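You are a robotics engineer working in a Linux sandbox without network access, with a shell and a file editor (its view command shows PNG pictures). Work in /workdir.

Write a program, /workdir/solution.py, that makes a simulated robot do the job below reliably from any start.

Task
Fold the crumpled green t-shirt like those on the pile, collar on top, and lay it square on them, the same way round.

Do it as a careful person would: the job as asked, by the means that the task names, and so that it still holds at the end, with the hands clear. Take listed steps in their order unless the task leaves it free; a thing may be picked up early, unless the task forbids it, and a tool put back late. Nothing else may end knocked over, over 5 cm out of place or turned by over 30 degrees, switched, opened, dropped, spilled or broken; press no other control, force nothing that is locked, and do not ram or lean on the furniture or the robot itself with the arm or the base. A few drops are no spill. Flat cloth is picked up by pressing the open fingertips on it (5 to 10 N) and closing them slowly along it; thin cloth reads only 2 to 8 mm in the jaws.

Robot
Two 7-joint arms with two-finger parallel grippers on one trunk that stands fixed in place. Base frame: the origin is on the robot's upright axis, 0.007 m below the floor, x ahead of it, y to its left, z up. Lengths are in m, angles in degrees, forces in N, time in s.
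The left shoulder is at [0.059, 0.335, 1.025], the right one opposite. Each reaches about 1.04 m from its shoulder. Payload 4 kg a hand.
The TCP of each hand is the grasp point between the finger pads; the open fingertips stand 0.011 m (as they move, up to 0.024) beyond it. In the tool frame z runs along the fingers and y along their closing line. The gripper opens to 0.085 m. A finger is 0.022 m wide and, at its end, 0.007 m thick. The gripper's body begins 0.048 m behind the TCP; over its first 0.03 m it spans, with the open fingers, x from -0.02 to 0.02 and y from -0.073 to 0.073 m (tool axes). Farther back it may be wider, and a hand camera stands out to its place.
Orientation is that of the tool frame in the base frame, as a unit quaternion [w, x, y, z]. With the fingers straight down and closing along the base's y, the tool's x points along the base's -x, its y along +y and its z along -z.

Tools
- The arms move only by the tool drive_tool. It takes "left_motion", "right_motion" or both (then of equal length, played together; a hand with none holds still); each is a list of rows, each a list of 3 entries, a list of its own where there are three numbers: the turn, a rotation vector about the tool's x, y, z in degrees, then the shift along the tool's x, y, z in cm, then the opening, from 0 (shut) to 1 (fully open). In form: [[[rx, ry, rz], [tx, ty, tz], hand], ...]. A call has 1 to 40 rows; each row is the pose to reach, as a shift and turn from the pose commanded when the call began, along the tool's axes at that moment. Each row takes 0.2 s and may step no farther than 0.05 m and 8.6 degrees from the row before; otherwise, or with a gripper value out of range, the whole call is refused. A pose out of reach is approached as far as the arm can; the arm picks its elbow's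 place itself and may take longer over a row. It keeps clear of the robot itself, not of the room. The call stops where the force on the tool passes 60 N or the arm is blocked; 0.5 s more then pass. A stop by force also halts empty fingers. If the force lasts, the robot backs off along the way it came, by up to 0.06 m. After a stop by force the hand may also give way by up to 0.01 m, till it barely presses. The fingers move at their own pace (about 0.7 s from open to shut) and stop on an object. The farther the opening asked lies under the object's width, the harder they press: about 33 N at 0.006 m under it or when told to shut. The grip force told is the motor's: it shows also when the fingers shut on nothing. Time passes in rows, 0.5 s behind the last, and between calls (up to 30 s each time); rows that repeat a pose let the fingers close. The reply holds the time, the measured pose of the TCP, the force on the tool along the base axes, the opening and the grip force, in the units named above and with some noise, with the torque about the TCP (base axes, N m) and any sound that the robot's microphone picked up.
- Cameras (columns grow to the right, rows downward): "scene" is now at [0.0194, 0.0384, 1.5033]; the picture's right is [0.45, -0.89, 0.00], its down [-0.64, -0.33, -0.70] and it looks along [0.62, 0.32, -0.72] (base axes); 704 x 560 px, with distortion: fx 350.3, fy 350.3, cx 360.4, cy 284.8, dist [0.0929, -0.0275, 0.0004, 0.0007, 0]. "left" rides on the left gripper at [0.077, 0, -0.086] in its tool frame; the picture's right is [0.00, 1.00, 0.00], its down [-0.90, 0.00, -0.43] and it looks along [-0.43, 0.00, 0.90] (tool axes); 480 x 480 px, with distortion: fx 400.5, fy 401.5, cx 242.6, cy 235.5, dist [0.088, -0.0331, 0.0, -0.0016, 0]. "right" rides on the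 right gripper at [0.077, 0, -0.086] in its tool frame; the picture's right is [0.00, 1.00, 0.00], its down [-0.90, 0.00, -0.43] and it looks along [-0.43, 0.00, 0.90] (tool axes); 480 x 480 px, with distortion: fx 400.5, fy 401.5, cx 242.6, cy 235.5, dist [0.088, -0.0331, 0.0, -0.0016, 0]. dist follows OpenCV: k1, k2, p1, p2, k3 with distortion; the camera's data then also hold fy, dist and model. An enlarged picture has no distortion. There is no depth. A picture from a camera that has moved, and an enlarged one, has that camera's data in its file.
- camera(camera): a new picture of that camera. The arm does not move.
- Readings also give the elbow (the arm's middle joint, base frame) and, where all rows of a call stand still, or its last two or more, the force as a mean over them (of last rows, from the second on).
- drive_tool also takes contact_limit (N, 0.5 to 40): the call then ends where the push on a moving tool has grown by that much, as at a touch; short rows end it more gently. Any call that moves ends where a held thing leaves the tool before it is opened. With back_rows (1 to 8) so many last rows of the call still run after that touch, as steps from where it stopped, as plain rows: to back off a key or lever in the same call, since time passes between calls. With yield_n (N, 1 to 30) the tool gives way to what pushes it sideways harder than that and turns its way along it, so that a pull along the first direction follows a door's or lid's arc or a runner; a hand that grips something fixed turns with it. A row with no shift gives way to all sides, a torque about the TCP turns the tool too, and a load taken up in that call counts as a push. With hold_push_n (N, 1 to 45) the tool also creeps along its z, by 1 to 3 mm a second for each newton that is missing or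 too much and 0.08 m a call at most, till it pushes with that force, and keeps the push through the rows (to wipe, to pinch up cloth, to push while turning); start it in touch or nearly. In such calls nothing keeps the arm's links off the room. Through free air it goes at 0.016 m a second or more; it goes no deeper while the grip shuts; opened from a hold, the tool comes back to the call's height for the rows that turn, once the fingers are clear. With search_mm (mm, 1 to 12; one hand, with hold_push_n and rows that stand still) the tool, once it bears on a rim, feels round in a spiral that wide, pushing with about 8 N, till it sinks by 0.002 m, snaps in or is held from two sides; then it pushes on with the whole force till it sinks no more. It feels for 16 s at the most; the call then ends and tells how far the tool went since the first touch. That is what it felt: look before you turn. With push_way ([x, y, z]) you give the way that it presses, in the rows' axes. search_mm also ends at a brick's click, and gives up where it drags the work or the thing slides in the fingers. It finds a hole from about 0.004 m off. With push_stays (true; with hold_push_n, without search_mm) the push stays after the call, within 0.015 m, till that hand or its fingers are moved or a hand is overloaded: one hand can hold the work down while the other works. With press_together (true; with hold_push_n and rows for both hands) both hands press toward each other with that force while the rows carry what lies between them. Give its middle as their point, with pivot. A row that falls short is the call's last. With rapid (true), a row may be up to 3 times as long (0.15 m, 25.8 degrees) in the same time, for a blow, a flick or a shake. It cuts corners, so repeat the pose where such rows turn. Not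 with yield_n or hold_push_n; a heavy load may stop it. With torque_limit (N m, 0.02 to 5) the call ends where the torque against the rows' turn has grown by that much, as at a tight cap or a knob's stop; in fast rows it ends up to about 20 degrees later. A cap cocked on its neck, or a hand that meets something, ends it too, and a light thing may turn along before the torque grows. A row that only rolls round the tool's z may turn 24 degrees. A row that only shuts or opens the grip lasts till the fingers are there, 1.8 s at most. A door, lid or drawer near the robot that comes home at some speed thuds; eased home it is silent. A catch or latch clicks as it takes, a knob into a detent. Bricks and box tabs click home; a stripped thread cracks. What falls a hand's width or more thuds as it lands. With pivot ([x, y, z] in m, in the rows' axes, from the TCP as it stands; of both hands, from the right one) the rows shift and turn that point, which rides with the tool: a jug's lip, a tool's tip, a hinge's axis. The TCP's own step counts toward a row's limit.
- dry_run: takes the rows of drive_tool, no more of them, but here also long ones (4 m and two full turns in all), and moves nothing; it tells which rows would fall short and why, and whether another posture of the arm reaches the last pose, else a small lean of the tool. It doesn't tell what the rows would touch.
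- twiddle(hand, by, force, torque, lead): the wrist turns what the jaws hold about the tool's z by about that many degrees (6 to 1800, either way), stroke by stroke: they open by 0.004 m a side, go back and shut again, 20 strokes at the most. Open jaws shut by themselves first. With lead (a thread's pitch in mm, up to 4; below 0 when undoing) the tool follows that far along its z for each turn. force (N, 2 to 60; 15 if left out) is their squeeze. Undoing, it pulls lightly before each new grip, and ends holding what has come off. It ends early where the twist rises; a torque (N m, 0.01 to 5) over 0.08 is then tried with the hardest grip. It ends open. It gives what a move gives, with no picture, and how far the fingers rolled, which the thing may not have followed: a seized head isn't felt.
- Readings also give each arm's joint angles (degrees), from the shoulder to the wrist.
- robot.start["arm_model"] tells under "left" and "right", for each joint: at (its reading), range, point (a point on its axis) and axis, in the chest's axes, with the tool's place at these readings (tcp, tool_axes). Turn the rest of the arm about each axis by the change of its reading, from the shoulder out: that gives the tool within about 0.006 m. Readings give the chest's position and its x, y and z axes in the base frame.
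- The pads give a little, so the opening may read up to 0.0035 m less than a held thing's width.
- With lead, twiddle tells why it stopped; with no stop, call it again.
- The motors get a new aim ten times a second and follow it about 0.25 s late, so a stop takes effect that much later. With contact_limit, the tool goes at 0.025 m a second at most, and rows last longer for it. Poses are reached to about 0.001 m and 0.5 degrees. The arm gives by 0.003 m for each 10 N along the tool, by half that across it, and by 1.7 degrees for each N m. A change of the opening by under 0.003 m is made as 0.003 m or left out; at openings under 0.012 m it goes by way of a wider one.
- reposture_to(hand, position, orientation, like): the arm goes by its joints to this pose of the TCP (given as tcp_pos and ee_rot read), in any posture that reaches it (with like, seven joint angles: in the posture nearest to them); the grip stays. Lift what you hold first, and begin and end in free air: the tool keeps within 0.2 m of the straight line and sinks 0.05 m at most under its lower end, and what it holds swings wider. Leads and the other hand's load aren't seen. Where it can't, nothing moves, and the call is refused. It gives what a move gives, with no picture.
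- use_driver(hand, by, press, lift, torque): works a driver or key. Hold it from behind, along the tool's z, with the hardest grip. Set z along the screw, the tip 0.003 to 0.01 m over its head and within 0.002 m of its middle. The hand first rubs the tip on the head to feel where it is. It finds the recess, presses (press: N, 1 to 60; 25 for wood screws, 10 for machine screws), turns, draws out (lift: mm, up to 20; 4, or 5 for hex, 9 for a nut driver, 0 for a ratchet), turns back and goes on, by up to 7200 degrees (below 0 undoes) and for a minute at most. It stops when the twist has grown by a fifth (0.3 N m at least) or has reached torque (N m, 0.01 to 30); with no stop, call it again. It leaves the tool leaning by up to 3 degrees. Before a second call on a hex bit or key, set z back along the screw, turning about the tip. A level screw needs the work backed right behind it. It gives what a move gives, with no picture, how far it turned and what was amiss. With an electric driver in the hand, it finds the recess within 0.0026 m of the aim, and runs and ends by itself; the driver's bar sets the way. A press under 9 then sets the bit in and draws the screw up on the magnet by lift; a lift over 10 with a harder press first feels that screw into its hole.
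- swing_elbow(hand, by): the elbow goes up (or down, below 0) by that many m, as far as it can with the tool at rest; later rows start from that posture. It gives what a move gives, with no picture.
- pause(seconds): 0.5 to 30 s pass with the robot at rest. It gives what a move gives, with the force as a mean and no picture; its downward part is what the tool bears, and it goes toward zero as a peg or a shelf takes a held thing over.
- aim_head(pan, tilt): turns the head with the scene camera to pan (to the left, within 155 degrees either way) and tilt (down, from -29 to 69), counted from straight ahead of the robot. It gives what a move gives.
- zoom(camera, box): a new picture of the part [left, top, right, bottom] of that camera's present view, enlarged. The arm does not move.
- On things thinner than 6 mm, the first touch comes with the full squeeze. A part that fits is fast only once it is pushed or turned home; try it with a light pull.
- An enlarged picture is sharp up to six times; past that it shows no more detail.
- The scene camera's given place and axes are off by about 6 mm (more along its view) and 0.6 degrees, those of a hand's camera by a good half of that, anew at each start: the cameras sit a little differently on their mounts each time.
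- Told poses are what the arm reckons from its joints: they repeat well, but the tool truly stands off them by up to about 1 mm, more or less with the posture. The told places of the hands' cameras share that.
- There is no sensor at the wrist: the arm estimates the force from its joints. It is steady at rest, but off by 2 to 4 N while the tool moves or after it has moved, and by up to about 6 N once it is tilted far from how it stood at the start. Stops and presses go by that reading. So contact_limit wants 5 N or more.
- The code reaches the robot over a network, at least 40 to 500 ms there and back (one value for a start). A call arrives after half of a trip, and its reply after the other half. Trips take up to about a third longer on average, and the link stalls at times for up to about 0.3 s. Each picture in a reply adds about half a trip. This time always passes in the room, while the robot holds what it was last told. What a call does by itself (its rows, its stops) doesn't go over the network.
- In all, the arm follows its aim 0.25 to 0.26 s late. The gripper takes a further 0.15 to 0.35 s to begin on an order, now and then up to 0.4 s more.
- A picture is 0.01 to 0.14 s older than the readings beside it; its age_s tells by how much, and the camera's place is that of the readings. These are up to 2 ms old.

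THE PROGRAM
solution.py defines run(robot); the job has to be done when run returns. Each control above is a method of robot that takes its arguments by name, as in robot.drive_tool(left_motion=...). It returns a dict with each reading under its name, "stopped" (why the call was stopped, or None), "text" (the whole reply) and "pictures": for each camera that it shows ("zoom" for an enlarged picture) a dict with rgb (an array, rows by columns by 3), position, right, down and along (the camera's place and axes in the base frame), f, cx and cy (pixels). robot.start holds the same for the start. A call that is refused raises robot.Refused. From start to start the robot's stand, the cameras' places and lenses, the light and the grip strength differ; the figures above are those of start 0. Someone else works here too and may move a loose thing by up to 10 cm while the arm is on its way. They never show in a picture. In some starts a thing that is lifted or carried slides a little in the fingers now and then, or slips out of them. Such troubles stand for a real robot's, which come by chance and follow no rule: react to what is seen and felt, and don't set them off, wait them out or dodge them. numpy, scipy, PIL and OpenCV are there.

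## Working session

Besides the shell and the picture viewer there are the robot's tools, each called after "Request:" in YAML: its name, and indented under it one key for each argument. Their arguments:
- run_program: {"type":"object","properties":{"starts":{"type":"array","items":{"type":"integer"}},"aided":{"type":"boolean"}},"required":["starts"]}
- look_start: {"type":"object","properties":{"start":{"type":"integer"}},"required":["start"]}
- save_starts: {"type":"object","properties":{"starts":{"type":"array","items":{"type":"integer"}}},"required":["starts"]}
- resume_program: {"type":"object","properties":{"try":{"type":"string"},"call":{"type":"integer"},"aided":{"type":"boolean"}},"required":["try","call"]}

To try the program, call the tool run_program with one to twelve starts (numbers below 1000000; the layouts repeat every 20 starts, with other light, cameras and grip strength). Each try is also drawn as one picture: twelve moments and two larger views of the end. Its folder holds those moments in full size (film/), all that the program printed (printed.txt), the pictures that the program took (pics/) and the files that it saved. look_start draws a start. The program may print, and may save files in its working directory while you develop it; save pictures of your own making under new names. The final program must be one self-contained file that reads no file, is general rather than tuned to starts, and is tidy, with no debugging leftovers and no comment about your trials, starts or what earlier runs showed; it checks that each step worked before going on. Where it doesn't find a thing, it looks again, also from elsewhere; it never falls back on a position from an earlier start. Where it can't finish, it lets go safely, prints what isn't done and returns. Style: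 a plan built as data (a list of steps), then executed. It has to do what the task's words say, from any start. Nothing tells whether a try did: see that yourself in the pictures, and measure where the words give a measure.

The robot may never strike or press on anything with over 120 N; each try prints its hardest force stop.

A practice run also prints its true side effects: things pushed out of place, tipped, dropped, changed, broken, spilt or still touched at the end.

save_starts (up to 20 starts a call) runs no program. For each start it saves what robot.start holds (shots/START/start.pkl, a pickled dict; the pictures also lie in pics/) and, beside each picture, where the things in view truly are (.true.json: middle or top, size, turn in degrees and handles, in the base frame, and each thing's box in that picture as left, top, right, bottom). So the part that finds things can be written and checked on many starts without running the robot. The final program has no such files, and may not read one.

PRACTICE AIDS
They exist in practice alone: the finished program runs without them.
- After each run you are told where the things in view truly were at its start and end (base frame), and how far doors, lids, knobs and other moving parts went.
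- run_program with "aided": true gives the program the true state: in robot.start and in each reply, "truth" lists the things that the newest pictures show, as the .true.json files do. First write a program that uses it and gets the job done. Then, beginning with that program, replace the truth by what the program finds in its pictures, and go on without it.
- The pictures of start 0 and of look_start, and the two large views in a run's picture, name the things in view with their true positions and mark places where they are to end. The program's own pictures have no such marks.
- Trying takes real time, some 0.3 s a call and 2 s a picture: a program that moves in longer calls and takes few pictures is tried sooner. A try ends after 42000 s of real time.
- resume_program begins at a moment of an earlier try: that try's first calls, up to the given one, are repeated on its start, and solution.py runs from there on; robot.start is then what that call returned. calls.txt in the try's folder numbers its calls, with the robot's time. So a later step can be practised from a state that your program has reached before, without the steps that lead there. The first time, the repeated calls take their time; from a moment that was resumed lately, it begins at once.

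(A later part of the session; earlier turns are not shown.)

```bash
cd /workdir/dev; cat p1_base.py p2_vision.py p2b_shirt.py
```

```text
"""Spread a crumpled t-shirt, fold it to the size of the pile beside it and lay it on that pile."""

from collections import namedtuple
from functools import lru_cache

import cv2
import numpy as np
from scipy import ndimage, optimize
from scipy.spatial import cKDTree
from scipy.spatial.transform import Rotation

HANDS = ("left", "right")
OTHER = {"left": "right", "right": "left"}
SIDE = {"left": 1.0, "right": -1.0}
UP = np.array([0.0, 0.0, 1.0])


class Setback(Exception):
    """A step did not work; the job can be taken up again from what is then seen."""


class GiveUp(Exception):
    """The job cannot be finished."""


# ---------------------------------------------------------------- plane geometry

def norm(v):
    return np.linalg.norm(v, axis=-1)


def unit(v):
    v = np.asarray(v, float)
    return v / np.maximum(norm(v), 1e-9)[..., None]


def toward(degrees):
    a = np.radians(degrees)
    return np.stack([np.cos(a), np.sin(a)], -1)


def bearing(v):
    v = np.asarray(v, float)
    return np.degrees(np.arctan2(v[..., 1], v[..., 0]))


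def wrap(degrees, period=360.0):
    return (degrees + period / 2) % period - period / 2


def turned(v, degrees):
    v, d = np.asarray(v, float), toward(degrees)
    return np.stack([v[..., 0] * d[..., 0] - v[..., 1] * d[..., 1],
                     v[..., 0] * d[..., 1] + v[..., 1] * d[..., 0]], -1)


def at(xy, z):
    xy = np.asarray(xy, float)[..., :2]
    return np.concatenate([xy, np.broadcast_to(z, xy.shape[:-1])[..., None]], -1)


def resample(loop, step):
    """Evenly spaced points along a closed polygon."""
    closed = np.vstack([loop, loop[:1]])
    run = np.r_[0, np.cumsum(norm(np.diff(closed, axis=0)))]
    marks = np.linspace(0, run[-1], max(8, int(run[-1] / step)), endpoint=False)
    return np.column_stack([np.interp(marks, run, closed[:, k]) for k in (0, 1)])


def signed_area(loop):
    ahead = np.roll(loop, -1, 0)
    return 0.5 * float(np.sum(loop[:, 0] * ahead[:, 1] - loop[:, 1] * ahead[:, 0]))


def normals(loop, reach=1):
    """Outward normals of an anticlockwise loop."""
    return turned(unit(np.roll(loop, -reach, 0) - np.roll(loop, reach, 0)), -90.0)


class Rect(namedtuple("Rect", "centre angle half")):
    """A rectangle in the plane; its own x runs along `angle`."""

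    def local(self, xy):
        return turned(np.asarray(xy)[..., :2] - self.centre, -self.angle)

    def world(self, xy):
        return self.centre + turned(xy, self.angle)

    def depth(self, xy):
        """How far points lie inside (negative outside)."""
        over = np.abs(self.local(xy)) - self.half
        return -(norm(np.maximum(over, 0)) + np.minimum(over.max(-1), 0))

    def corners(self):
        return self.world(np.array([[1, 1], [-1, 1], [-1, -1], [1, -1]]) * self.half)


def bounding_rect(points):
    centre, size, angle = cv2.minAreaRect(np.float32(points))
    return Rect(np.array(centre), float(angle), np.array(size) / 2)


# ---------------------------------------------------------------- pictures

class View:
    """A picture with its camera; `fix` is a small turn and shift that corrects the told mount."""

    def __init__(self, picture, fix=np.zeros(6)):
        self.picture = picture
        self.rgb = np.asarray(picture["rgb"])
        axes = np.array([picture["right"], picture["down"], picture["along"]], float)
        self.axes = Rotation.from_rotvec(fix[:3]).apply(axes)
        self.eye = np.asarray(picture["position"], float) + fix[3:]
        self.focal = np.array([picture["f"], picture.get("fy", picture["f"])], float)
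        self.middle = np.array([picture["cx"], picture["cy"]], float)
        self.dist = picture.get("dist")

    def pixels(self, points):
        seen = (np.asarray(points, float) - self.eye) @ self.axes.T
        depth = np.maximum(seen[..., 2], 1e-3)
        x, y = seen[..., 0] / depth, seen[..., 1] / depth
        if self.dist is not None:
            k1, k2, p1, p2, k3 = self.dist
            r = np.minimum(x * x + y * y, 3.0)
            gain = 1 + r * (k1 + r * (k2 + r * k3))
            a, b = np.clip(x, -2, 2), np.clip(y, -2, 2)
            x = x * gain + 2 * p1 * a * b + p2 * (r + 2 * a * a)
            y = y * gain + 2 * p2 * a * b + p1 * (r + 2 * b * b)
        return np.stack([x, y], -1) * self.focal + self.middle

    def from_above(self, grid, z):
        """The picture as a map of the level plane at height z."""
        uv = np.clip(self.pixels(at(grid.points(), z)), -9, 9999).astype(np.float32)
        return cv2.remap(self.rgb, uv[..., 0], uv[..., 1], cv2.INTER_LINEAR)

    def relevel(self, xy, z_from, z_to):
        """Where points mapped at one height lie if they really are at another."""
        share = (self.eye[2] - np.asarray(z_to)) / (self.eye[2] - np.asarray(z_from))
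        return self.eye[:2] + (xy - self.eye[:2]) * np.asarray(share)[..., None]


class Grid:
    """Square cells over a rectangle, with its x upward and its y to the left."""

    def __init__(self, rect, cell):
        self.rect, self.cell = rect, cell
        self.shape = tuple(int(n) for n in 2 * rect.half / cell)

    def world(self, pixels):
        return self.rect.world(self.rect.half - np.asarray(pixels, float)[..., ::-1] * self.cell)

    def pixels(self, xy):
        return ((self.rect.half - self.rect.local(xy)) / self.cell)[..., ::-1]

    def points(self):
        return self.world(np.stack(np.indices(self.shape)[::-1], -1))

    def filled(self, *loops):
        mask = np.zeros(self.shape, np.uint8)
        for loop in loops:
            cv2.fillPoly(mask, [np.int32(np.round(self.pixels(loop) * 8))], 1, shift=3)
        return mask > 0

    def read(self, image, xy):
        uv = self.pixels(xy)
        return ndimage.map_coordinates(image, [uv[..., 1], uv[..., 0]], order=1, mode="nearest")

    def outline(self, mask, step=0.004):
        """The anticlockwise outline of the largest patch."""
        loops, _ = cv2.findContours(np.uint8(mask), cv2.RETR_EXTERNAL, cv2.CHAIN_APPROX_NONE)
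        loop = self.world(max(loops, key=cv2.contourArea)[:, 0])
        loop = ndimage.gaussian_filter1d(loop, 1.2, axis=0, mode="wrap")
        loop = resample(loop if signed_area(loop) > 0 else loop[::-1], step)
        return loop + normals(loop) * self.cell / 2


def disc(radius):
    return cv2.getStructuringElement(cv2.MORPH_ELLIPSE, (2 * int(radius) + 1,) * 2)


def morph(mask, operation, radius):
    return cv2.morphologyEx(np.uint8(mask), operation, disc(radius)) > 0


def patches(mask, least):
    """The connected parts of a mask with at least that many cells, largest first."""
    count, labels, stats, _ = cv2.connectedComponentsWithStats(np.uint8(mask), connectivity=4)
    order = sorted(range(1, count), key=lambda k: -stats[k, cv2.CC_STAT_AREA])
    return [labels == k for k in order if stats[k, cv2.CC_STAT_AREA] >= least]


def green_mask(rgb):
    r, g, b = np.moveaxis(cv2.GaussianBlur(np.float32(rgb), (0, 0), 0.8), -1, 0)
    mask = (g > 1.1 * r + 1) & (g > 1.03 * b)
    return morph(morph(mask, cv2.MORPH_OPEN, 1), cv2.MORPH_CLOSE, 2)


def find_table(view, z, inside):
    """The rectangle of wood around a point: the one that gathers most of the wood's yellowness."""
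    grid = Grid(Rect(inside, 0.0, np.array([1.0, 1.0])), 0.008)
    image = view.from_above(grid, z)
    _, g, b = np.moveaxis(cv2.GaussianBlur(np.float32(image), (0, 0), 0.8), -1, 0) + 8
    yellow, seen = np.log(g / b), image.any(-1)
    cloth = ndimage.binary_fill_holes(green_mask(image))
    near = (norm(grid.points() - inside) < 0.22) & ~cloth
    wood, room = np.median(yellow[near]), np.percentile(yellow[seen], 35)
    score = np.clip((yellow - room) / (wood - room) - 0.5, -0.3, 0.3)
    score = np.float32(np.where(cloth, 0.2, np.where(seen, score, -0.1)))
    size = score.shape[0]

    def best_box(angle):
        turn = cv2.getRotationMatrix2D((size / 2, size / 2), -angle, 1.0)
        total = cv2.integral(cv2.warpAffine(score, turn, (size, size), borderValue=-0.1))
        mid = size // 2
        top, bottom, left, right = mid - 20, mid + 20, mid - 20, mid + 20
        for _ in range(3):
            across = total[bottom] - total[top]
            left, right = np.argmin(across[:mid]), mid + np.argmax(across[mid:])
            along = total[:, right] - total[:, left]
            top, bottom = np.argmin(along[:mid]), mid + np.argmax(along[mid:])
        high, low = (size / 2 + 0.5 - np.array([[top, left], [bottom, right]])) * grid.cell
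        box = Rect(inside + turned((high + low) / 2, angle), angle, (high - low) / 2)
        return along[bottom] - along[top], box

    table = max((best_box(a) for a in np.arange(-25.0, 65.0)), key=lambda found: found[0])[1]
    rim = np.sign(table.local(view.eye)) * (np.abs(table.local(view.eye)) > table.half) * 0.008
    return Rect(table.world(-rim), table.angle, table.half - np.abs(rim))


# The shut fingers as two blocks: half their width and thickness, and how far behind the tip they begin.
FINGER_BLOCKS = ((0.011, 0.0075, 0.001), (0.0065, 0.0135, 0.007))


def find_fingertip(view, tip, turn):
    """The pixel of the shut fingers' end, which is grey against wood or cloth; None if hidden."""
    colour = cv2.GaussianBlur(np.float32(view.rgb), (0, 0), 1.0)
    chroma, light = np.ptp(colour, axis=-1), colour.mean(-1)
    grey = (chroma < 0.42 * np.percentile(chroma, 70)) & ~green_mask(view.rgb) & (light < 1.3 * np.percentile(light, 70))
    scale = view.focal[0] / ((tip - view.eye) @ view.axes[2])
    half, play = int(0.04 * scale), int(0.04 * scale)
    expected = view.pixels(tip)

    def fingers(length):
        shape = np.zeros((2 * half + 1,) * 2, np.uint8)
        for wide, thick, begin in FINGER_BLOCKS:
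            box = [[x, y, -back] for x in (-wide, wide) for y in (-thick, thick) for back in (begin, length)]
            hull = cv2.convexHull(np.int32(8 * (view.pixels(tip + turn.apply(box)) - expected + half)))
            cv2.fillConvexPoly(shape, hull, 1, shift=3)
        return shape > 0

    inside = fingers(0.022)
    around = morph(fingers(0.012), cv2.MORPH_DILATE, 0.005 * scale) & ~fingers(0.06)
    pattern = np.float32(inside / inside.sum() - around / around.sum())
    window = cv2.getRectSubPix(np.float32(grey), (2 * (half + play) + 1,) * 2, tuple(expected))
    _, match, _, place = cv2.minMaxLoc(cv2.matchTemplate(window, pattern, cv2.TM_CCORR))
    return expected + np.array(place) - play if match > 0.6 else None


def camera_fix(sightings):
    """The mount correction that puts fingertips at the pixels where they were seen."""
    spread = np.array([0.01, 0.01, 0.01, 0.006, 0.006, 0.006])

    def misfit(x):
        errors = [(View(picture, x * spread).pixels(tip) - pixel) / picture["f"] / 0.0012
                  for picture, tip, pixel in sightings]
        return np.concatenate(errors + [x])

    return optimize.least_squares(misfit, np.zeros(6), loss="soft_l1", f_scale=2.0).x * spread


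def fit_stack(view, grid, mask, z_foot, z_top):
    """The rectangle of a stack from its silhouette, which is mapped at z_top; x runs to the collar."""
    loop = grid.outline(mask, 0.003)
    facing = np.sum(normals(loop, 4) * unit(view.eye[:2] - loop), -1) > 0
    edge = np.where(facing[:, None], view.relevel(loop, z_top, z_foot + 0.011), view.relevel(loop, z_top, z_top - 0.016))
    first = bounding_rect(edge)
    x = optimize.least_squares(lambda x: Rect(x[:2], 100 * x[2], x[3:]).depth(edge),
                               np.r_[first.centre, first.angle / 100, first.half], loss="cauchy", f_scale=0.002).x
    core = Rect(x[:2], 100 * x[2], x[3:])
    low, high = np.percentile(core.local(edge), [0.5, 99.5], axis=0)
    turns = [Rect(core.world((low + high) / 2), wrap(core.angle + 90 * k), (high - low)[::(-1) ** k] / 2)
             for k in range(4)]

    def notch(rect):
        along, across = rect.local(edge).T
        return rect.half[0] - np.mean(along[(along > 0) & (np.abs(across) < 0.025)])

    return max((rect for rect in turns if rect.half[0] >= rect.half[1]), key=notch)



# ---------------------------------------------------------------- the shirt's shape

# The flat shirt in its own frame: x toward the collar, 0 at the two points of the neck.
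NECK, SLEEVE, CUFF, ARMPIT, HEM = np.array([[0.0, 0.054], [-0.123, 0.248], [-0.204, 0.189],
                                            [-0.197, 0.153], [-0.43, 0.157]])
MIRROR = np.array([1.0, -1.0])
HALF_PATTERN = np.array([[-0.021, 0.01], [-0.014, 0.034], NECK, [-0.022, 0.086], SLEEVE, CUFF, ARMPIT, HEM])
PATTERN = np.vstack([HALF_PATTERN, HALF_PATTERN[::-1] * MIRROR])
CHEST = Rect(np.array([-0.11, 0.0]), 0.0, np.array([0.06, 0.08]))

Match = namedtuple("Match", "frame score")


class Pattern:
    """An outline that can be looked for in what is seen, also where only a part of it lies open."""

    def __init__(self, polygon, corners):
        self.polygon = polygon
        self.loop = resample(polygon, 0.004)
        self.normals = normals(self.loop, 3)
        self.grid = Grid(Rect(np.array([-0.2, 0.0]), 0.0, np.array([0.4, 0.4])), 0.004)
        self.nearest = cKDTree(self.loop).query(self.grid.points())[1]
        self.flanks = (cKDTree(self.loop).query(corners)[1][:, None, None]
                       + np.array([[-1], [1]]) * np.array([3, 5, 7])) % len(self.loop)

    def compare(self, points, facing, slack):
        """For points in the pattern's frame: how far outside they lie, its normal, and their agreement."""
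        cell = np.clip(np.int32(self.grid.pixels(points) + 0.5), 0, self.grid.shape[0] - 1)
        index = self.nearest[cell[..., 1], cell[..., 0]]
        away, normal = points - self.loop[index], self.normals[index]
        agree = np.exp(-0.5 * (norm(away) / slack) ** 2 + 8 * (np.sum(facing * normal, -1) - 1))
        return np.sum(away * normal, -1), normal, agree

    def settle(self, points, facing, centres, angles, weights=1.0):
        """Moves trial frames till the edges that agree with the pattern lie on it."""
        for slack in (0.016, 0.012, 0.009, 0.007):
            own = turned(points - centres[:, None], -angles[:, None])
            outside, normal, agree = self.compare(own, turned(facing, -angles[:, None]), slack)
            agree = agree * weights + 1e-9
            pivot = np.sum(own * agree[..., None], 1) / agree.sum(1)[:, None]
            lever = np.sum(turned(own - pivot[:, None], 90.0) * normal, -1) / 0.1
            slopes = np.concatenate([normal, lever[..., None]], -1)
            weighted = np.swapaxes(slopes * agree[..., None], 1, 2)
            step = np.linalg.solve(weighted @ slopes + 0.3 * np.eye(3), weighted @ outside[..., None])[..., 0]
            turn = np.degrees(step[:, 2] / 0.1)
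            centres = centres + turned(pivot + step[:, :2] - turned(pivot, turn), angles)
            angles = angles + turn
        return centres, angles

    def find(self, outline):
        """The frame in which most of the outline, and of its corners, is the pattern's; the score is in m."""
        points, facing = outline[::2], normals(outline, 3)[::2]
        own, own_facing = self.loop[::2], self.normals[::2]
        differences = bearing(facing)[:, None] - bearing(own_facing)
        low, cell, size = points.mean(0) - 0.48, 0.012, 80
        centres, angles = [], np.arange(0.0, 360.0, 4.0)
        for angle in angles:
            i, j = np.nonzero(np.abs(wrap(differences - angle)) < 14)
            cells = np.clip(np.int32((points[i] - turned(own[j], angle) - low) / cell + 0.5), 0, size - 1)
            votes = np.bincount(cells @ [size, 1], minlength=size * size).reshape(size, size)
            votes = cv2.GaussianBlur(np.float32(votes), (3, 3), 0.7)
            peaks = votes * (votes >= cv2.dilate(votes, np.ones((5, 5))))
            centres += [low + cell * np.array(divmod(k, size)) for k in np.argpartition(-peaks.ravel(), 3)[:3]]
        centres, angles = self.settle(points, facing, np.array(centres), np.repeat(angles, 3))
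        outside, _, agree = self.compare(turned(points - centres[:, None], -angles[:, None]),
                                         turned(facing, -angles[:, None]), 0.007)
        flanks = centres[:, None, None, None] + turned(self.loop[self.flanks], angles[:, None, None, None])
        gaps, index = cKDTree(outline).query(flanks)
        alike = np.sum(normals(outline, 3)[index] * turned(self.normals[self.flanks], angles[:, None, None, None]), -1)
        corners = np.exp(-0.5 * (gaps / 0.009) ** 2 + 6 * (alike - 1)).mean(-1).min(-1).sum(-1)
        scores = 0.008 * (agree.sum(1) - np.clip((outside - 0.012) / 0.05, 0, 1).sum(1)) + 0.1 * corners
        best = np.argmax(scores)
        return Match(Rect(centres[best], wrap(angles[best]), None), scores[best])

    def near(self, outline, frame, spot, reach=0.08):
        """The frame that fits the outline best around one spot of the pattern."""
        weights = np.exp(-0.5 * (norm(frame.local(outline) - spot) / reach) ** 2)
        centres, angles = self.settle(outline, normals(outline, 3), frame.centre[None], np.array([frame.angle]), weights)
        return Rect(centres[0], angles[0], None)


def both_sides(*points):
    return np.array([point * flip for point in points for flip in (1.0, MIRROR)])


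SHIRT = Pattern(PATTERN, both_sides(NECK, SLEEVE, CUFF, ARMPIT, HEM))
```

```bash
cd /workdir/dev; cat p3_arms.py
```

```text
# ---------------------------------------------------------------- arms

ARM_AXIS = {"left": np.array([0.06, 0.33]), "right": np.array([0.06, -0.33])}
SHOULDER_Z = 1.025
UPPER_ARM, FOREARM, WRIST_TO_TIP = 0.4208, 0.3143, 0.3335
TIP_BEYOND_TCP = 0.024
FULL_GAP = 0.085
WRIST_NEAR, WRIST_FAR, WRIST_BEND, WRIST_ROLL = 0.29, 0.718, 108.0, 140.0
OUT_OF_REACH = 500.0

# tip: the end of the shut fingers. heading: where the camera's side points. lean: the way and
# the angle by which the fingers point off the vertical. gap: the opening in m.
Pose = namedtuple("Pose", "tip heading lean gap")


def finger_axis(lean):
    angle = np.radians(norm(lean))
    return at(unit(lean) * np.sin(angle)[..., None], -np.cos(angle))


def tool_turn(pose):
    return (Rotation.from_rotvec([pose.lean[1], -pose.lean[0], 0.0], degrees=True)
            * Rotation.from_euler("xz", [180.0, pose.heading], degrees=True))


def azimuth(hand, xy):
    """The direction of the arm's plane when its hand is over xy."""
    return bearing(np.asarray(xy)[..., :2] - ARM_AXIS[hand])


def arm_shape(hand, tip, lean):
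    """Elbow and wrist with the elbow up, the wrist's distance from the shoulder and its bend."""
    axis = finger_axis(lean)
    wrist = tip - WRIST_TO_TIP * axis
    shoulder = at(ARM_AXIS[hand], SHOULDER_Z)
    out = wrist - shoulder
    span = norm(out)
    rise = np.arccos(np.clip((UPPER_ARM ** 2 + span ** 2 - FOREARM ** 2) / (2 * UPPER_ARM * span), -1, 1))
    slope = np.arctan2(out[..., 2], norm(out[..., :2])) + rise
    elbow = shoulder + UPPER_ARM * at(unit(out[..., :2]) * np.cos(slope)[..., None], np.sin(slope))
    bend = np.degrees(np.arccos(np.clip(np.sum(unit(wrist - elbow) * axis, -1), -1, 1)))
    return elbow, wrist, span, bend


def strain(hand, tip, lean, far=WRIST_FAR):
    """By how many m a pose lies outside what the arm does with ease."""
    _, _, span, bend = arm_shape(hand, tip, lean)
    return (np.maximum(span - far, 0) + np.maximum(WRIST_NEAR - span, 0)
            + 0.004 * np.maximum(bend - WRIST_BEND, 0))


def within_reach(hand, pose, far=WRIST_FAR):
    """The pose with the least added lean that lets the arm reach it."""
    if strain(hand, pose.tip, pose.lean, far) == 0:
        return pose
    extra = np.arange(-60.0, 105.0, 0.5)
    leans = pose.lean + extra[:, None] * toward(azimuth(hand, pose.tip))
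    return pose._replace(lean=leans[np.argmin(strain(hand, pose.tip, leans, far) + 3e-4 * np.abs(extra))])


@lru_cache(maxsize=None)
def least_leans(z, most):
    """By distance in cm and by the lean's angle to the arm's plane in 5 degree steps: the least lean that reaches."""
    radii, leans = np.arange(0.0, 1.2, 0.01)[:, None], np.arange(0.0, most + 1, 3.0)
    tips = at(ARM_AXIS["left"] + radii[..., None, None] * toward(0.0), z)
    fine = strain("left", tips, leans[:, None] * toward(np.arange(0.0, 91, 5))[:, None]) == 0
    return np.where(fine.any(-1) & (radii > 0.3), leans[fine.argmax(-1)], OUT_OF_REACH)


def lean_needed(hand, xy, z, line=None, most=96):
    """The lean that reaching over xy at height z takes, outward or else along a given line."""
    radius = np.minimum(np.int32(norm(np.asarray(xy)[..., :2] - ARM_AXIS[hand]) * 100 + 1), 119)
    off = 0 if line is None else np.maximum(np.abs(wrap(line - azimuth(hand, xy), 180.0)) - 12, 0)
    return least_leans(round(float(z), 2), most)[radius, np.int32(off / 5 + 0.5)]


# Balls (x, y, z from the tip in the tool's axes, and radius) that cover gripper, cameras and wrist.
HAND_BALLS = np.array([[0, 0, -0.015, 0.02], [0, 0, -0.05, 0.03], [0, 0.025, -0.09, 0.035],
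                       [0, -0.025, -0.09, 0.035], [0, 0, -0.14, 0.045], [0.077, 0, -0.115, 0.025],
                       [-0.05, 0, -0.13, 0.03], [0.055, 0.02, -0.185, 0.035], [0.055, -0.02, -0.185, 0.035],
                       [0, 0, -0.2, 0.042], [0, 0, -0.26, 0.045], [0, 0, -0.33, 0.06]])


def body_balls(hand, pose):
    elbow, wrist, _, _ = arm_shape(hand, pose.tip, pose.lean)
    links = np.vstack([np.linspace(at(ARM_AXIS[hand], SHOULDER_Z), elbow, 6), np.linspace(elbow, wrist, 6)])
    return (np.vstack([pose.tip + tool_turn(pose).apply(HAND_BALLS[:, :3]), links]),
            np.r_[HAND_BALLS[:, 3], np.full(len(links), 0.065)])


def clearance(poses):
    """The free space between the two arms."""
    (a, ra), (b, rb) = (body_balls(hand, poses[hand]) for hand in HANDS)
    return float(np.min(norm(a[:, None] - b) - ra[:, None] - rb))


def outward(xy):
    """The direction halfway between those of the two arms."""
    return (azimuth("left", xy) + azimuth("right", xy)) / 2


def kept_apart(poses):
    """Both poses in reach, with the wrists leaned away from each other as far as the arms need."""
    poses = {hand: within_reach(hand, pose) for hand, pose in poses.items()}
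    for _ in range(7):
        if not -0.08 < clearance(poses) < 0.028:
            break
        poses = max(({**poses, hand: within_reach(hand, pose._replace(lean=pose.lean + step))}
                     for hand, pose in poses.items()
                     for step in 8 * toward(bearing(poses[OTHER[hand]].tip - pose.tip) + np.array([-60, 0, 60]))),
                    key=clearance)
    return poses


def between(hand, start, end, share, swing):
    """A pose on the way from one to another: straight, or swung round the arm's upright axis."""
    tip = start.tip + share * (end.tip - start.tip)
    if swing:
        a, b = start.tip[:2] - ARM_AXIS[hand], end.tip[:2] - ARM_AXIS[hand]
        angle, radius = bearing(a) + share * (bearing(b) - bearing(a)), norm(a) + share * (norm(b) - norm(a))
        tip = at(ARM_AXIS[hand] + radius * toward(angle), tip[2])
    first, last = (azimuth(hand, p.tip) + wrap(p.heading - azimuth(hand, p.tip)) for p in (start, end))
    lean = sum(weight * turned(p.lean, azimuth(hand, tip) - azimuth(hand, p.tip))
               for weight, p in ((1 - share, start), (share, end)))
    return Pose(tip, first + share * (last - first), lean, end.gap)


def shifted(pose, by, **changes):
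    return pose._replace(tip=pose.tip + by, **changes)


class Arms:
    """Moves the hands through poses given in the base frame."""

    def __init__(self, robot):
        self.robot = robot
        self.state = robot.start
        self.pose = {hand: self.measured(hand, FULL_GAP) for hand in HANDS}

    def call(self, control, **arguments):
        reply = getattr(self.robot, control)(**arguments)
        if "left_tcp_pos" in reply:
            self.state = reply
        return reply

    def tool(self, hand):
        w, x, y, z = self.state[hand + "_ee_rot"]
        return np.array(self.state[hand + "_tcp_pos"], float), Rotation.from_quat([x, y, z, w])

    def measured(self, hand, gap):
        tcp, turn = self.tool(hand)
        axis = turn.apply(UP)
        lean = unit(axis[:2]) * np.degrees(np.arccos(np.clip(-axis[2], -1, 1)))
        upright = Rotation.from_rotvec([lean[1], -lean[0], 0.0], degrees=True).inv() * turn
        return Pose(tcp + TIP_BEYOND_TCP * axis, float(bearing(upright.apply([1.0, 0, 0]))), lean, gap)

    def locate(self, *hands):
        """Takes the measured place of the fingertips as the one that later moves start from."""
        for hand in hands:
            self.pose[hand] = self.pose[hand]._replace(tip=self.measured(hand, 0.0).tip)

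    def width(self, hand):
        return self.state[hand + "_width"]

    def force(self, hand):
        return np.array(self.state[hand + "_wrist_force"], float)

    def rows(self, legs, speed, swing, far):
        """Poses 0.2 s apart along legs, each leg a dict of the poses that it ends in."""
        hands = [hand for hand in HANDS if any(hand in leg for leg in legs)]
        now, rows = {hand: self.pose[hand] for hand in hands}, []
        for leg in legs:
            goal = {hand: leg.get(hand, now[hand]) for hand in hands}
            pace = leg.get("speed", speed)

            def on_way(share):
                return {hand: within_reach(hand, between(hand, now[hand], goal[hand], share, swing), far)
                        for hand in hands}

            shares = np.linspace(0, 1, 13)
            marks = [on_way(share) for share in shares]
            effort = np.zeros(len(shares) - 1) + 1e-6
            for hand in hands:
                turns = Rotation.concatenate([tool_turn(mark[hand]) for mark in marks])
                angles = np.degrees((turns[:-1].inv() * turns[1:]).magnitude())
                steps = norm(np.diff([mark[hand].tip for mark in marks], axis=0))
                effort = np.maximum.reduce([effort, steps / (0.2 * pace), angles / max(6.5, 28 * pace)])
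            run = np.r_[0, np.cumsum(effort)]
            count = max(int(np.ceil(run[-1])), leg.get("rows", 1))
            rows += [on_way(share) for share in np.interp(np.linspace(0, run[-1], count + 1)[1:], run, shares)]
            now = goal
        return rows

    def least_clearance(self, rows):
        return min(clearance({**self.pose, **row}) for row in rows[::-2])

    def move(self, *legs, speed=0.22, swing=False, far=WRIST_FAR, **options):
        """Runs the legs; tells whether a touch that was asked for ended them."""
        rows = self.rows(legs, speed, swing, far)
        if self.least_clearance(rows) < min(0.005, clearance(self.pose) - 0.005):
            raise Setback("the arms would be in each other's way")
        for first in range(0, len(rows), 40):
            part, motions, rapid = rows[first:first + 40], {}, False
            for hand in part[0]:
                poses = [self.pose[hand]] + [row[hand] for row in part]
                turns = Rotation.concatenate([tool_turn(pose) for pose in poses])
                places = [pose.tip for pose in poses] - TIP_BEYOND_TCP * turns.apply(UP)
                tcp, turn = places[0], turns[0]
                rapid |= bool(norm(np.diff(places, axis=0)).max() > 0.0495
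                              or np.degrees((turns[:-1].inv() * turns[1:]).magnitude()).max() > 8.4)
                motions[hand + "_motion"] = [
                    [spin.tolist(), shift.tolist(), float(row[hand].gap / FULL_GAP)] for spin, shift, row in
                    zip((turn.inv() * turns[1:]).as_rotvec(degrees=True), 100 * turn.inv().apply(places[1:] - tcp), part)]
            stopped = self.call("drive_tool", **motions, **options, **({"rapid": True} if rapid else {}))["stopped"]
            for hand, pose in part[-1].items():
                reached = self.measured(hand, pose.gap)
                astray = np.degrees((tool_turn(pose).inv() * tool_turn(reached)).magnitude())
                short = (norm(reached.tip - pose.tip) > 0.012 or astray > 4) and norm(self.force(hand)) < 8
                self.pose[hand] = reached if stopped or short else pose
            if stopped and "contact_limit" not in options:
                raise Setback("a move was stopped: " + stopped)
            if stopped:
                return True
        return False

    def park_pose(self, hand):
        tip = at(ARM_AXIS[hand] + 0.4 * toward(62.0 * SIDE[hand]), 1.03)
        return Pose(tip, float(azimuth(hand, tip)), np.zeros(2), 0.05)

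    def straighten(self, hand):
        """Parks an arm with the elbow up and the wrist in the middle of its range."""
        pose = self.park_pose(hand)
        x, y, z, w = (float(v) for v in tool_turn(pose).as_quat())
        self.call("reposture_to", hand=hand, position=(pose.tip + TIP_BEYOND_TCP * UP).tolist(),
                  orientation=[w, x, y, z], like=[-SIDE[hand] * pose.heading, 13, 0, 90, 0, 77, 0])
        self.pose[hand] = self.measured(hand, self.pose[hand].gap)
```

```bash
cd /workdir/dev; cat p4_cell.py dbg.py
```

```text
# ---------------------------------------------------------------- the workplace and basic skills

FREE, CARRY, DRAPE, GENTLE = 0.5, 0.24, 0.17, 0.1
USUAL_TABLE_HEIGHT = 0.75
PINCH_GAP, PRESS = 0.04, 6.5
STEEPEST = 51

Sight = namedtuple("Sight", "view grid image mask outline")
Grip = namedtuple("Grip", "cost order poses")
# A way of laying cloth down, in a frame of its own. way: the two held points at each stage, with their heights.
# cover: where the cloth ends. grips: pairs of spots to be pinched next. wish: a cost for the frame's place and turn.
Lay = namedtuple("Lay", "way cover grips wish", defaults=((), lambda middle, turn: 0.0))


def tip_shortening(gap):
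    """How much less far open fingers reach than shut ones."""
    return 0.0572 * (1 - np.sqrt(1 - (max(gap / 2 - 0.005, 0) / 0.0572) ** 2))


def corner_drop(pose):
    """How far the lowest corner of leaning fingers lies under the middle of their end."""
    return 0.011 * np.sin(np.radians(norm(pose.lean)))


def skew_cost(pairs):
    """How awkward it is for the arms that one hand stands behind the other."""
    line = pairs[..., 0, :] - pairs[..., 1, :]
    skew = wrap(bearing(line) - outward(pairs.mean(-2)) - 90, 180.0)
    return (0.002 * skew ** 2 + 0.7 * np.maximum(np.abs(skew) - 55, 0)) * 0.35 / norm(line)


class Bench:
    """The table with the pile on it, and what the hands can do there."""

    def __init__(self, robot):
        self.arms = Arms(robot)
        self.fix = np.zeros(6)
        self.sightings = []
        self.z = USUAL_TABLE_HEIGHT
        self.wide = self.table = self.pile = self.pile_top = None

    # -- looking

    def zoom(self, points, margin=6):
        uv = View(self.wide, self.fix).pixels(points)
        size = self.wide["rgb"].shape[1::-1]
        box = np.r_[np.maximum(uv.min(0) - margin, 0), np.minimum(uv.max(0) + margin, size)]
        return self.arms.call("zoom", camera="scene", box=[int(v) for v in box])["pictures"]["zoom"]

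    def pile_shadow(self, view):
        """The part of the table that the pile hides."""
        rim = self.pile._replace(half=self.pile.half + 0.012).corners()
        return cv2.convexHull(np.float32(np.vstack([rim, view.relevel(rim, self.pile_top, self.z)])))[:, 0]

    def look(self, around=None):
        """The shirt on the table, seen closely where it is expected and else on the whole table."""
        whole = self.table._replace(half=self.table.half + 0.03)
        areas = [whole]
        if around is not None:
            spots = self.table.local(around)
            low, high = spots.min(0) - 0.06, spots.max(0) + 0.06
            areas.insert(0, Rect(self.table.world((low + high) / 2), self.table.angle, (high - low) / 2))
        for area in areas:
            view, grid = View(self.zoom(at(area.corners(), self.z)), self.fix), Grid(area, 0.0015)
            image = view.from_above(grid, self.z + 0.004)
            found = patches(green_mask(image) & ~grid.filled(self.pile_shadow(view)), 0.01 / grid.cell ** 2)
            if found and (area is whole or found[0][2:-2, 2:-2].sum() == found[0].sum()):
                DUMP("look", (view.picture, self.fix, tuple(area), self.z, dict(TRUTH)))
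                return Sight(view, grid, image, found[0], grid.outline(found[0]))
        raise Setback("the shirt is not to be seen on the table")

    # -- getting to know the place

    def green_things(self):
        self.wide = self.arms.call("camera", camera="scene")["pictures"]["scene"]
        grid = Grid(Rect(np.array([0.7, 0.0]), 0.0, np.array([0.6, 1.1])), 0.004)
        image = View(self.wide).from_above(grid, self.z + 0.02)
        masks = patches(ndimage.binary_fill_holes(green_mask(image)), 0.015 / grid.cell ** 2)[:2]
        loops = [grid.outline(mask) for mask in masks]
        return sorted(loops, key=lambda loop: signed_area(loop) / np.prod(bounding_rect(loop).half))

    def survey(self):
        """Finds heap, pile and table, feels their heights and trues the camera on the fingertips."""
        for hand in HANDS:
            self.arms.straighten(hand)
        for pan in (None, 0, 35, -35):
            if pan is not None:
                self.arms.call("aim_head", pan=pan, tilt=45)
            things = self.green_things()
            if len(things) == 2:
                break
        else:
            raise GiveUp("the crumpled shirt and the pile were not both found")
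        heap, pile = (loop.mean(0) for loop in things)
        self.table = find_table(View(self.wide), self.z, heap)
        spots = Grid(self.table, 0.02).points().reshape(-1, 2)
        spots = spots[(self.table.depth(spots) > 0.07) & (cKDTree(np.vstack(things)).query(spots)[0] > 0.09)]
        poses = {}
        for hand in HANDS:
            wish = heap + (0.1 + 0.25 * SIDE[hand] * np.sign((heap - pile)[1])) * unit(heap - pile)
            cost = lean_needed(hand, spots, self.z) + 60 * norm(spots - wish) + 30 * norm(spots)
            poses[hand] = self.easy_pose(hand, spots[np.argmin(cost)], self.z + 0.04, gap=0.0)
        self.arms.move({hand: shifted(pose, 0.12 * UP) for hand, pose in poses.items()}, poses, speed=FREE, swing=True)
        self.z = float(np.mean([self.feel_height(hand) for hand in HANDS]))
        hand = min(HANDS, key=lambda h: norm(pile - ARM_AXIS[h]))
        self.park(OTHER[hand])
        spot = View(self.wide).relevel(pile, USUAL_TABLE_HEIGHT, self.z) + 0.03 * unit(ARM_AXIS[hand] - pile)
        self.go({hand: self.easy_pose(hand, spot, self.z + 0.09, gap=0.0)})
        self.pile_top = self.feel_height(hand)
        self.park()
        if not self.sightings:
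            raise GiveUp("the fingertips could not be seen to true the camera")
        self.fix = camera_fix(self.sightings)
        self.table = find_table(View(self.wide, self.fix), self.z, heap)
        self.find_pile(pile)

    def feel_height(self, hand):
        arms = self.arms
        if not arms.move({hand: shifted(arms.pose[hand], -0.16 * UP)}, speed=0.025, contact_limit=6):
            raise GiveUp("no surface was felt under the fingers")
        touch = arms.pose[hand]
        arms.move({hand: shifted(touch, 0.02 * UP)}, {"rows": 2})
        now = arms.measured(hand, 0.0)
        picture = self.zoom(now.tip[None], 45)
        pixel = find_fingertip(View(picture), now.tip, tool_turn(now))
        if pixel is not None:
            self.sightings.append((picture, now.tip, pixel))
        return touch.tip[2] - corner_drop(touch)

    def find_pile(self, near):
        grid = Grid(Rect(near, self.table.angle, np.array([0.26, 0.26])), 0.0015)
        view = View(self.zoom(at(near + 0.26 * toward(np.arange(0.0, 360, 30)), self.pile_top)), self.fix)
        found = patches(green_mask(view.from_above(grid, self.pile_top)), 0.02 / grid.cell ** 2)
        if not found:
            raise GiveUp("the pile is not to be seen")
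        mask = min(found, key=lambda m: norm(grid.points()[m].mean(0) - near))
        self.pile = fit_stack(view, grid, mask, self.z, self.pile_top)

    # -- moving

    def easy_pose(self, hand, xy, z, gap=PINCH_GAP):
        return within_reach(hand, Pose(at(xy, z), float(azimuth(hand, xy)), np.zeros(2), gap))

    def raised(self, pose, height=0.1):
        return shifted(pose, max(self.z + height - pose.tip[2], 0.0) * UP)

    def go(self, poses):
        """Takes empty hands to poses, over everything on the table; one after the other where they would meet."""
        def above(own):
            own = {hand: self.raised(own[hand]) for hand in poses}
            return kept_apart(own) if len(own) == 2 else own

        up, over, down = above(self.arms.pose), above(poses), {**poses, "speed": CARRY}
        ways = [[over]] + [[{hand: over[hand]} for hand in order if hand in over] for order in (HANDS, HANDS[::-1])]
        for way in ways:
            if self.arms.least_clearance(self.arms.rows([up, *way, down], FREE, True, WRIST_FAR)) > 0.008:
                break
        self.arms.move(up, *way, down, speed=FREE, swing=True)

    def park(self, *hands):
        away = {hand: self.arms.park_pose(hand) for hand in hands or HANDS}
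        away = {hand: pose for hand, pose in away.items() if norm(pose.tip - self.arms.pose[hand].tip) > 0.03}
        if away:
            self.go(away)

    def room(self, xy):
        """How far points lie from the table's edge and from the pile."""
        return np.minimum(self.table.depth(xy), -self.pile.depth(xy))

    # -- planning

    def pinch_poses(self, hand, spot, line, gap, z=None):
        """Poses that put both fingertips on a spot, easiest first; across `line` if one is given."""
        arm = float(azimuth(hand, spot))
        if line is None:
            rolls = [(roll, 0.0) for roll in (0.0, -35.0, 35.0, -70.0, 70.0)]
        else:
            rolls = [(wrap(line - arm + back + askew), askew) for back in (0, 180) for askew in (0, -12, 12, -24, 24)]
        tip, leans, found = at(spot, self.z if z is None else z), np.arange(-27.0, STEEPEST + 1, 3.0), []
        for roll, askew in rolls:
            fine = leans[(strain(hand, tip, leans[:, None] * toward(arm + roll)) == 0) & (abs(roll) < WRIST_ROLL)]
            least = min(fine, key=abs, default=0.0)
            found += [(abs(lean) + 0.1 * abs(roll) + 1.3 * abs(askew), Pose(tip, arm + roll, lean * toward(arm + roll), gap))
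                      for lean in fine[(fine - least) % 9 == 0]]
        return sorted(found, key=lambda option: option[0])[:14]

    def pair_grips(self, spots, creased, gap=PINCH_GAP):
        """For each way of sharing two spots between the hands, the easiest grip with the arms apart."""
        line = float(bearing(spots[1] - spots[0])) if creased else None
        grips = []
        for order in (HANDS, HANDS[::-1]):
            options = [self.pinch_poses(hand, spot, line, gap) for hand, spot in zip(order, spots)]
            if not all(options):
                continue
            balls = [[body_balls(hand, pose) for _, pose in own] for hand, own in zip(order, options)]
            (a, b), radii = (np.array([ball[0] for ball in own]) for own in balls), balls[0][0][1]
            space = (norm(a[:, None, :, None] - b[:, None]) - radii[:, None] - radii).min((2, 3))
            costs = np.add.outer(*([cost for cost, _ in own] for own in options)) + 600 * np.maximum(0.04 - space, 0)
            i, j = np.unravel_index(np.argmin(costs + OUT_OF_REACH * (space < 0.015)), costs.shape)
            if space[i, j] >= 0.015:
                grips.append(Grip(costs[i, j], order, dict(zip(order, (options[0][i][1], options[1][j][1])))))
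        return sorted(grips, key=lambda grip: grip.cost)

    def lay_costs(self, grip, lay, places, turns):
        """How awkward a lay is at each place and turn."""
        def put(points):
            return places[:, None, None] + turned(points[..., :2] - lay.way[-1, :, :2].mean(0), turns[:, None])

        swing = wrap(turns + bearing(np.subtract(*lay.way[0])) - bearing(np.subtract(*(grip.poses[h].tip for h in grip.order))))
        cover = put(lay.cover)
        room = self.room(cover).min(-1)
        cost = 0.06 * np.abs(swing) + 400 * np.maximum(0.05 - room, 0) + 8000 * np.maximum(0.015 - room, 0)
        for k, hand in enumerate(grip.order):
            way = put(lay.way[:, k])
            for i, height in enumerate(lay.way[:, k, 2]):
                low = height < 0.05
                cost = cost + (0.7 if low else 0.25) * lean_needed(hand, way[:, :, i], self.z + height, most=STEEPEST if low else 96)
            roll = grip.poses[hand].heading + swing[:, None] - azimuth(hand, way)
            cost = cost + 3 * np.maximum(np.abs(roll).max(-1) - WRIST_ROLL + 20, 0)
            cost = cost + 300 * np.maximum(0.42 - norm(way - ARM_AXIS[hand]).min(-1), 0)
        for choices in lay.grips:
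            cost = cost + np.min([self.grip_costs(put(spots), creased) for spots, creased in choices], 0)
        return cost + skew_cost(put(lay.way[0])) + skew_cost(put(lay.way[-1])) + lay.wish(cover.mean(2), turns)

    def grip_costs(self, pairs, creased):
        """Roughly how awkward pairs of spots are to pinch."""
        first, second = pairs[..., 0, :], pairs[..., 1, :]
        line = bearing(first - second)
        left = np.where(wrap(line - outward(pairs.mean(-2)))[..., None] > 0, first, second)
        return skew_cost(pairs) + sum(lean_needed(hand, spot + 0.02 * unit(spot - ARM_AXIS[hand]), self.z, line if creased else None, STEEPEST)
                                      for hand, spot in zip(HANDS, (left, first + second - left)))

    def carry_legs(self, grip, rise, way):
        """From a grip up by `rise`, over to the way's start with the hands turning as one, and along the way."""
        start = np.array([grip.poses[hand].tip for hand in grip.order])
        swing = wrap(bearing(way[0, 0] - way[0, 1]) - bearing(start[0] - start[1]))

        def leg(tips, share, **extras):
            poses = {hand: Pose(tip, grip.poses[hand].heading + share * swing,
                                (1 - share) * turned(grip.poses[hand].lean, share * swing), 0.0)
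                     for hand, tip in zip(grip.order, tips)}
            return {**kept_apart(poses), **extras}

        legs = [leg(start + 0.15 * rise, 0.0, speed=GENTLE), leg(start + rise, 0.0)]
        for share, speed in ((0.25, CARRY), (0.5, CARRY), (0.7, CARRY), (0.9, CARRY), (1.0, GENTLE)):
            middle = (1 - share) * (start.mean(0) + rise) + share * way[0].mean(0)
            half = ((1 - share) * norm(start[0] - start[1]) + share * norm(way[0, 0] - way[0, 1])) / 2
            arm = at(half * toward(bearing(start[0] - start[1]) + share * swing), 0.0)
            legs.append(leg(np.array([middle + arm, middle - arm]), share, speed=speed))
        return legs + [leg(way[0], 1.0, rows=3)] + [leg(tips, 1.0, speed=DRAPE) for tips in way[1:]]

    def plan_carry(self, grips, rise, lays):
        """The grip, the legs and the lay's frame that do one of the lays with most ease."""
        places = Grid(self.table, 0.025).points().reshape(-1, 2)
        places = places[(self.room(places) > 0.02) & (np.maximum(*(norm(places - axis) for axis in ARM_AXIS.values())) < 1.2)]
        skews, trials = np.arange(-80.0, 105.0, 8.0), []
        for grip in grips:
            for lay in lays:
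                turns = skews + 90.0 * SIDE[grip.order[0]] - bearing(np.subtract(*lay.way[0]))
                trials.append((grip, lay, turns, grip.cost + self.lay_costs(grip, lay, places, turns)))
        for _ in range(60 if trials else 0):
            grip, lay, turns, costs = min(trials, key=lambda trial: trial[3].min())
            i, j = np.unravel_index(np.argmin(costs), costs.shape)
            frame = Rect(places[i] - turned(lay.way[-1, :, :2].mean(0), turns[j]), turns[j], None)
            legs = self.carry_legs(grip, rise, at(frame.world(lay.way[..., :2]), self.z + lay.way[..., 2]))
            if (self.room(frame.world(lay.cover)).min() > 0 and all(clearance(poses) > 0.013 for poses in legs[::-1])
                    and all(strain(hand, poses[hand].tip, poses[hand].lean) < 0.002 for poses in legs for hand in HANDS)
                    and all(any(self.pair_grips(frame.world(spots), creased) for spots, creased in choices) for choices in lay.grips)):
                LOG("plan", _, "cost %.0f" % costs[i, j], "skew", skews[j], grip.order, "grip %.0f" % grip.cost)
                return grip, legs, frame, lay
            if _ < 2: LOG("rejected cost %.0f" % costs[i, j], skews[j], "room %.3f" % self.room(frame.world(lay.cover)).min(), np.array([clearance(p) for p in legs]), max(strain(hand, poses[hand].tip, poses[hand].lean) for poses in legs for hand in HANDS))
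            costs[norm(places - places[i]) < 0.07, j] += OUT_OF_REACH
            costs[:, max(j - 1, 0):j + 2] += 4
        raise Setback("the hands cannot do that where the shirt lies")

    # -- handling cloth

    def pinch(self, poses, thickness=0.003):
        """Presses the open fingertips on the cloth and shuts them along it."""
        arms = self.arms
        level = {hand: shifted(pose, corner_drop(pose) * UP + tip_shortening(pose.gap) * finger_axis(pose.lean))
                 for hand, pose in poses.items()}
        self.go({hand: shifted(pose, (0.015 + 2 * thickness) * UP) for hand, pose in level.items()})
        arms.locate(*poses)
        touch = {hand: shifted(pose, (thickness - 0.001) * UP) for hand, pose in level.items()}
        arms.move(touch, speed=0.04)
        arms.move({**touch, "rows": 2}, {hand: pose._replace(gap=0.0) for hand, pose in touch.items()}, hold_push_n=PRESS)
        arms.locate(*poses)
        if min(arms.width(hand) for hand in poses) < 0.001:
            raise Setback("the fingers shut on nothing")

    def let_go(self, *hands, away=np.zeros(2)):
        arms = self.arms
        opened = {hand: shifted(arms.pose[hand], at(0.25 * away, 0.003), gap=0.03) for hand in hands}
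        arms.move({**opened, "rows": 4}, {hand: shifted(pose, at(away, 0.04)) for hand, pose in opened.items()}, speed=GENTLE)

    def carry(self, grips, rise, lays, thickness=0.003):
        """Pinches the shirt with both hands, lays it out anew and looks at it; gives the lay's frame too."""
        grip, legs, frame, lay = self.plan_carry(grips, rise, lays)
        free = {hand: pose for hand, pose in grip.poses.items() if pose.gap > 0}
        self.pinch(free, thickness)
        self.arms.move(*legs[:8])
        SAVE("air", View(self.zoom(np.array([self.arms.pose[h].tip + d * UP for h in HANDS for d in (0.06, self.z - 0.03 - self.arms.pose[h].tip[2])]), 25)).rgb)
        self.arms.move(*legs[8:])
        self.let_go(*HANDS, away=0.02 * unit(legs[-1]["left"].tip[:2] - legs[-2]["left"].tip[:2]))
        self.park()
        return self.look(frame.world(lay.cover)), frame


# ---- development logging
import time as _time, json as _json, pickle as _pickle, traceback as _tb
np.set_printoptions(precision=3, suppress=True, linewidth=220, **({'legacy': '1.25'} if np.__version__ >= '2' else {}))
_logf = open("log.txt", "w")
def LOG(*a):
    print(*a, file=_logf, flush=True)
_call = Arms.call
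_N = [0]; TRUTH = {}
def _logged(self, control, **k):
    t = _time.time(); c = self.state["clock"]
    r = _call(self, control, **k); _N[0] += 1
    hs = [h for h in HANDS if h + "_motion" in k or k.get("hand") == h]
    n = len(k[hs[0] + "_motion"]) if control == "drive_tool" else 0
    opt = {a: b for a, b in k.items() if not a.endswith("_motion")} if control == "drive_tool" else ""
    LOG("#%d t=%.0f %s rows %d real %.0f sim %.1f %s %s" % (_N[0], self.state["clock"], control, n, _time.time() - t, self.state["clock"] - c, opt or "", (r.get("stopped") or "")[:70]))
    for h in hs:
        m = self.measured(h, 0)
        LOG("     ", h[0], m.tip, "hd %.0f ln %.0f" % (m.heading, norm(m.lean)), "w %.4f" % r[h + "_width"], "F", r[h + "_wrist_force"], "g", r[h + "_gripper_force"], "j", [round(j) for j in r[h + "_joint angles"]])
    for line in r.get("text", "").split("\n"):
        if line and not line.startswith(("clock", "left", "right", "chest", "head", "stopped", "pictures", "taken")) and "of its own" not in line: LOG("      >", line[:200])
    for x in r.get("truth") or []:
        if x["name"] == "green t-shirt" and control in ("zoom", "camera"):
            TRUTH["shirt"] = x; LOG("      truth", x["own_corners"], x["neck"], x["lies_open"], x["top_z"], {a: b for a, b in x.items() if a not in ("own_corners", "neck", "lies_open", "top_z", "name", "box", "centre", "corners")} or "")
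    return r
Arms.call = _logged
def SAVE(name, im):
    cv2.imwrite("d%03d_%s.jpg" % (_N[0], name), np.ascontiguousarray(im[..., ::-1]), [cv2.IMWRITE_JPEG_QUALITY, 92])
def DUMP(name, obj):
    _pickle.dump(obj, open("k%03d_%s.pkl" % (_N[0], name), "wb"))

_move = Arms.move
def _moved(self, *legs, **k):
    r = _move(self, *legs, **k)
    e = {h[0]: np.round(1000 * (self.measured(h, 0).tip - self.pose[h].tip)) for h in HANDS}
    if max(norm(v) for v in e.values()) > 3: LOG("      err mm", e)
    return r
Arms.move = _moved
import os as _os, re as _re
START = int((_re.findall(r"start(\d+)", _os.getcwd()) or [0])[-1])
```

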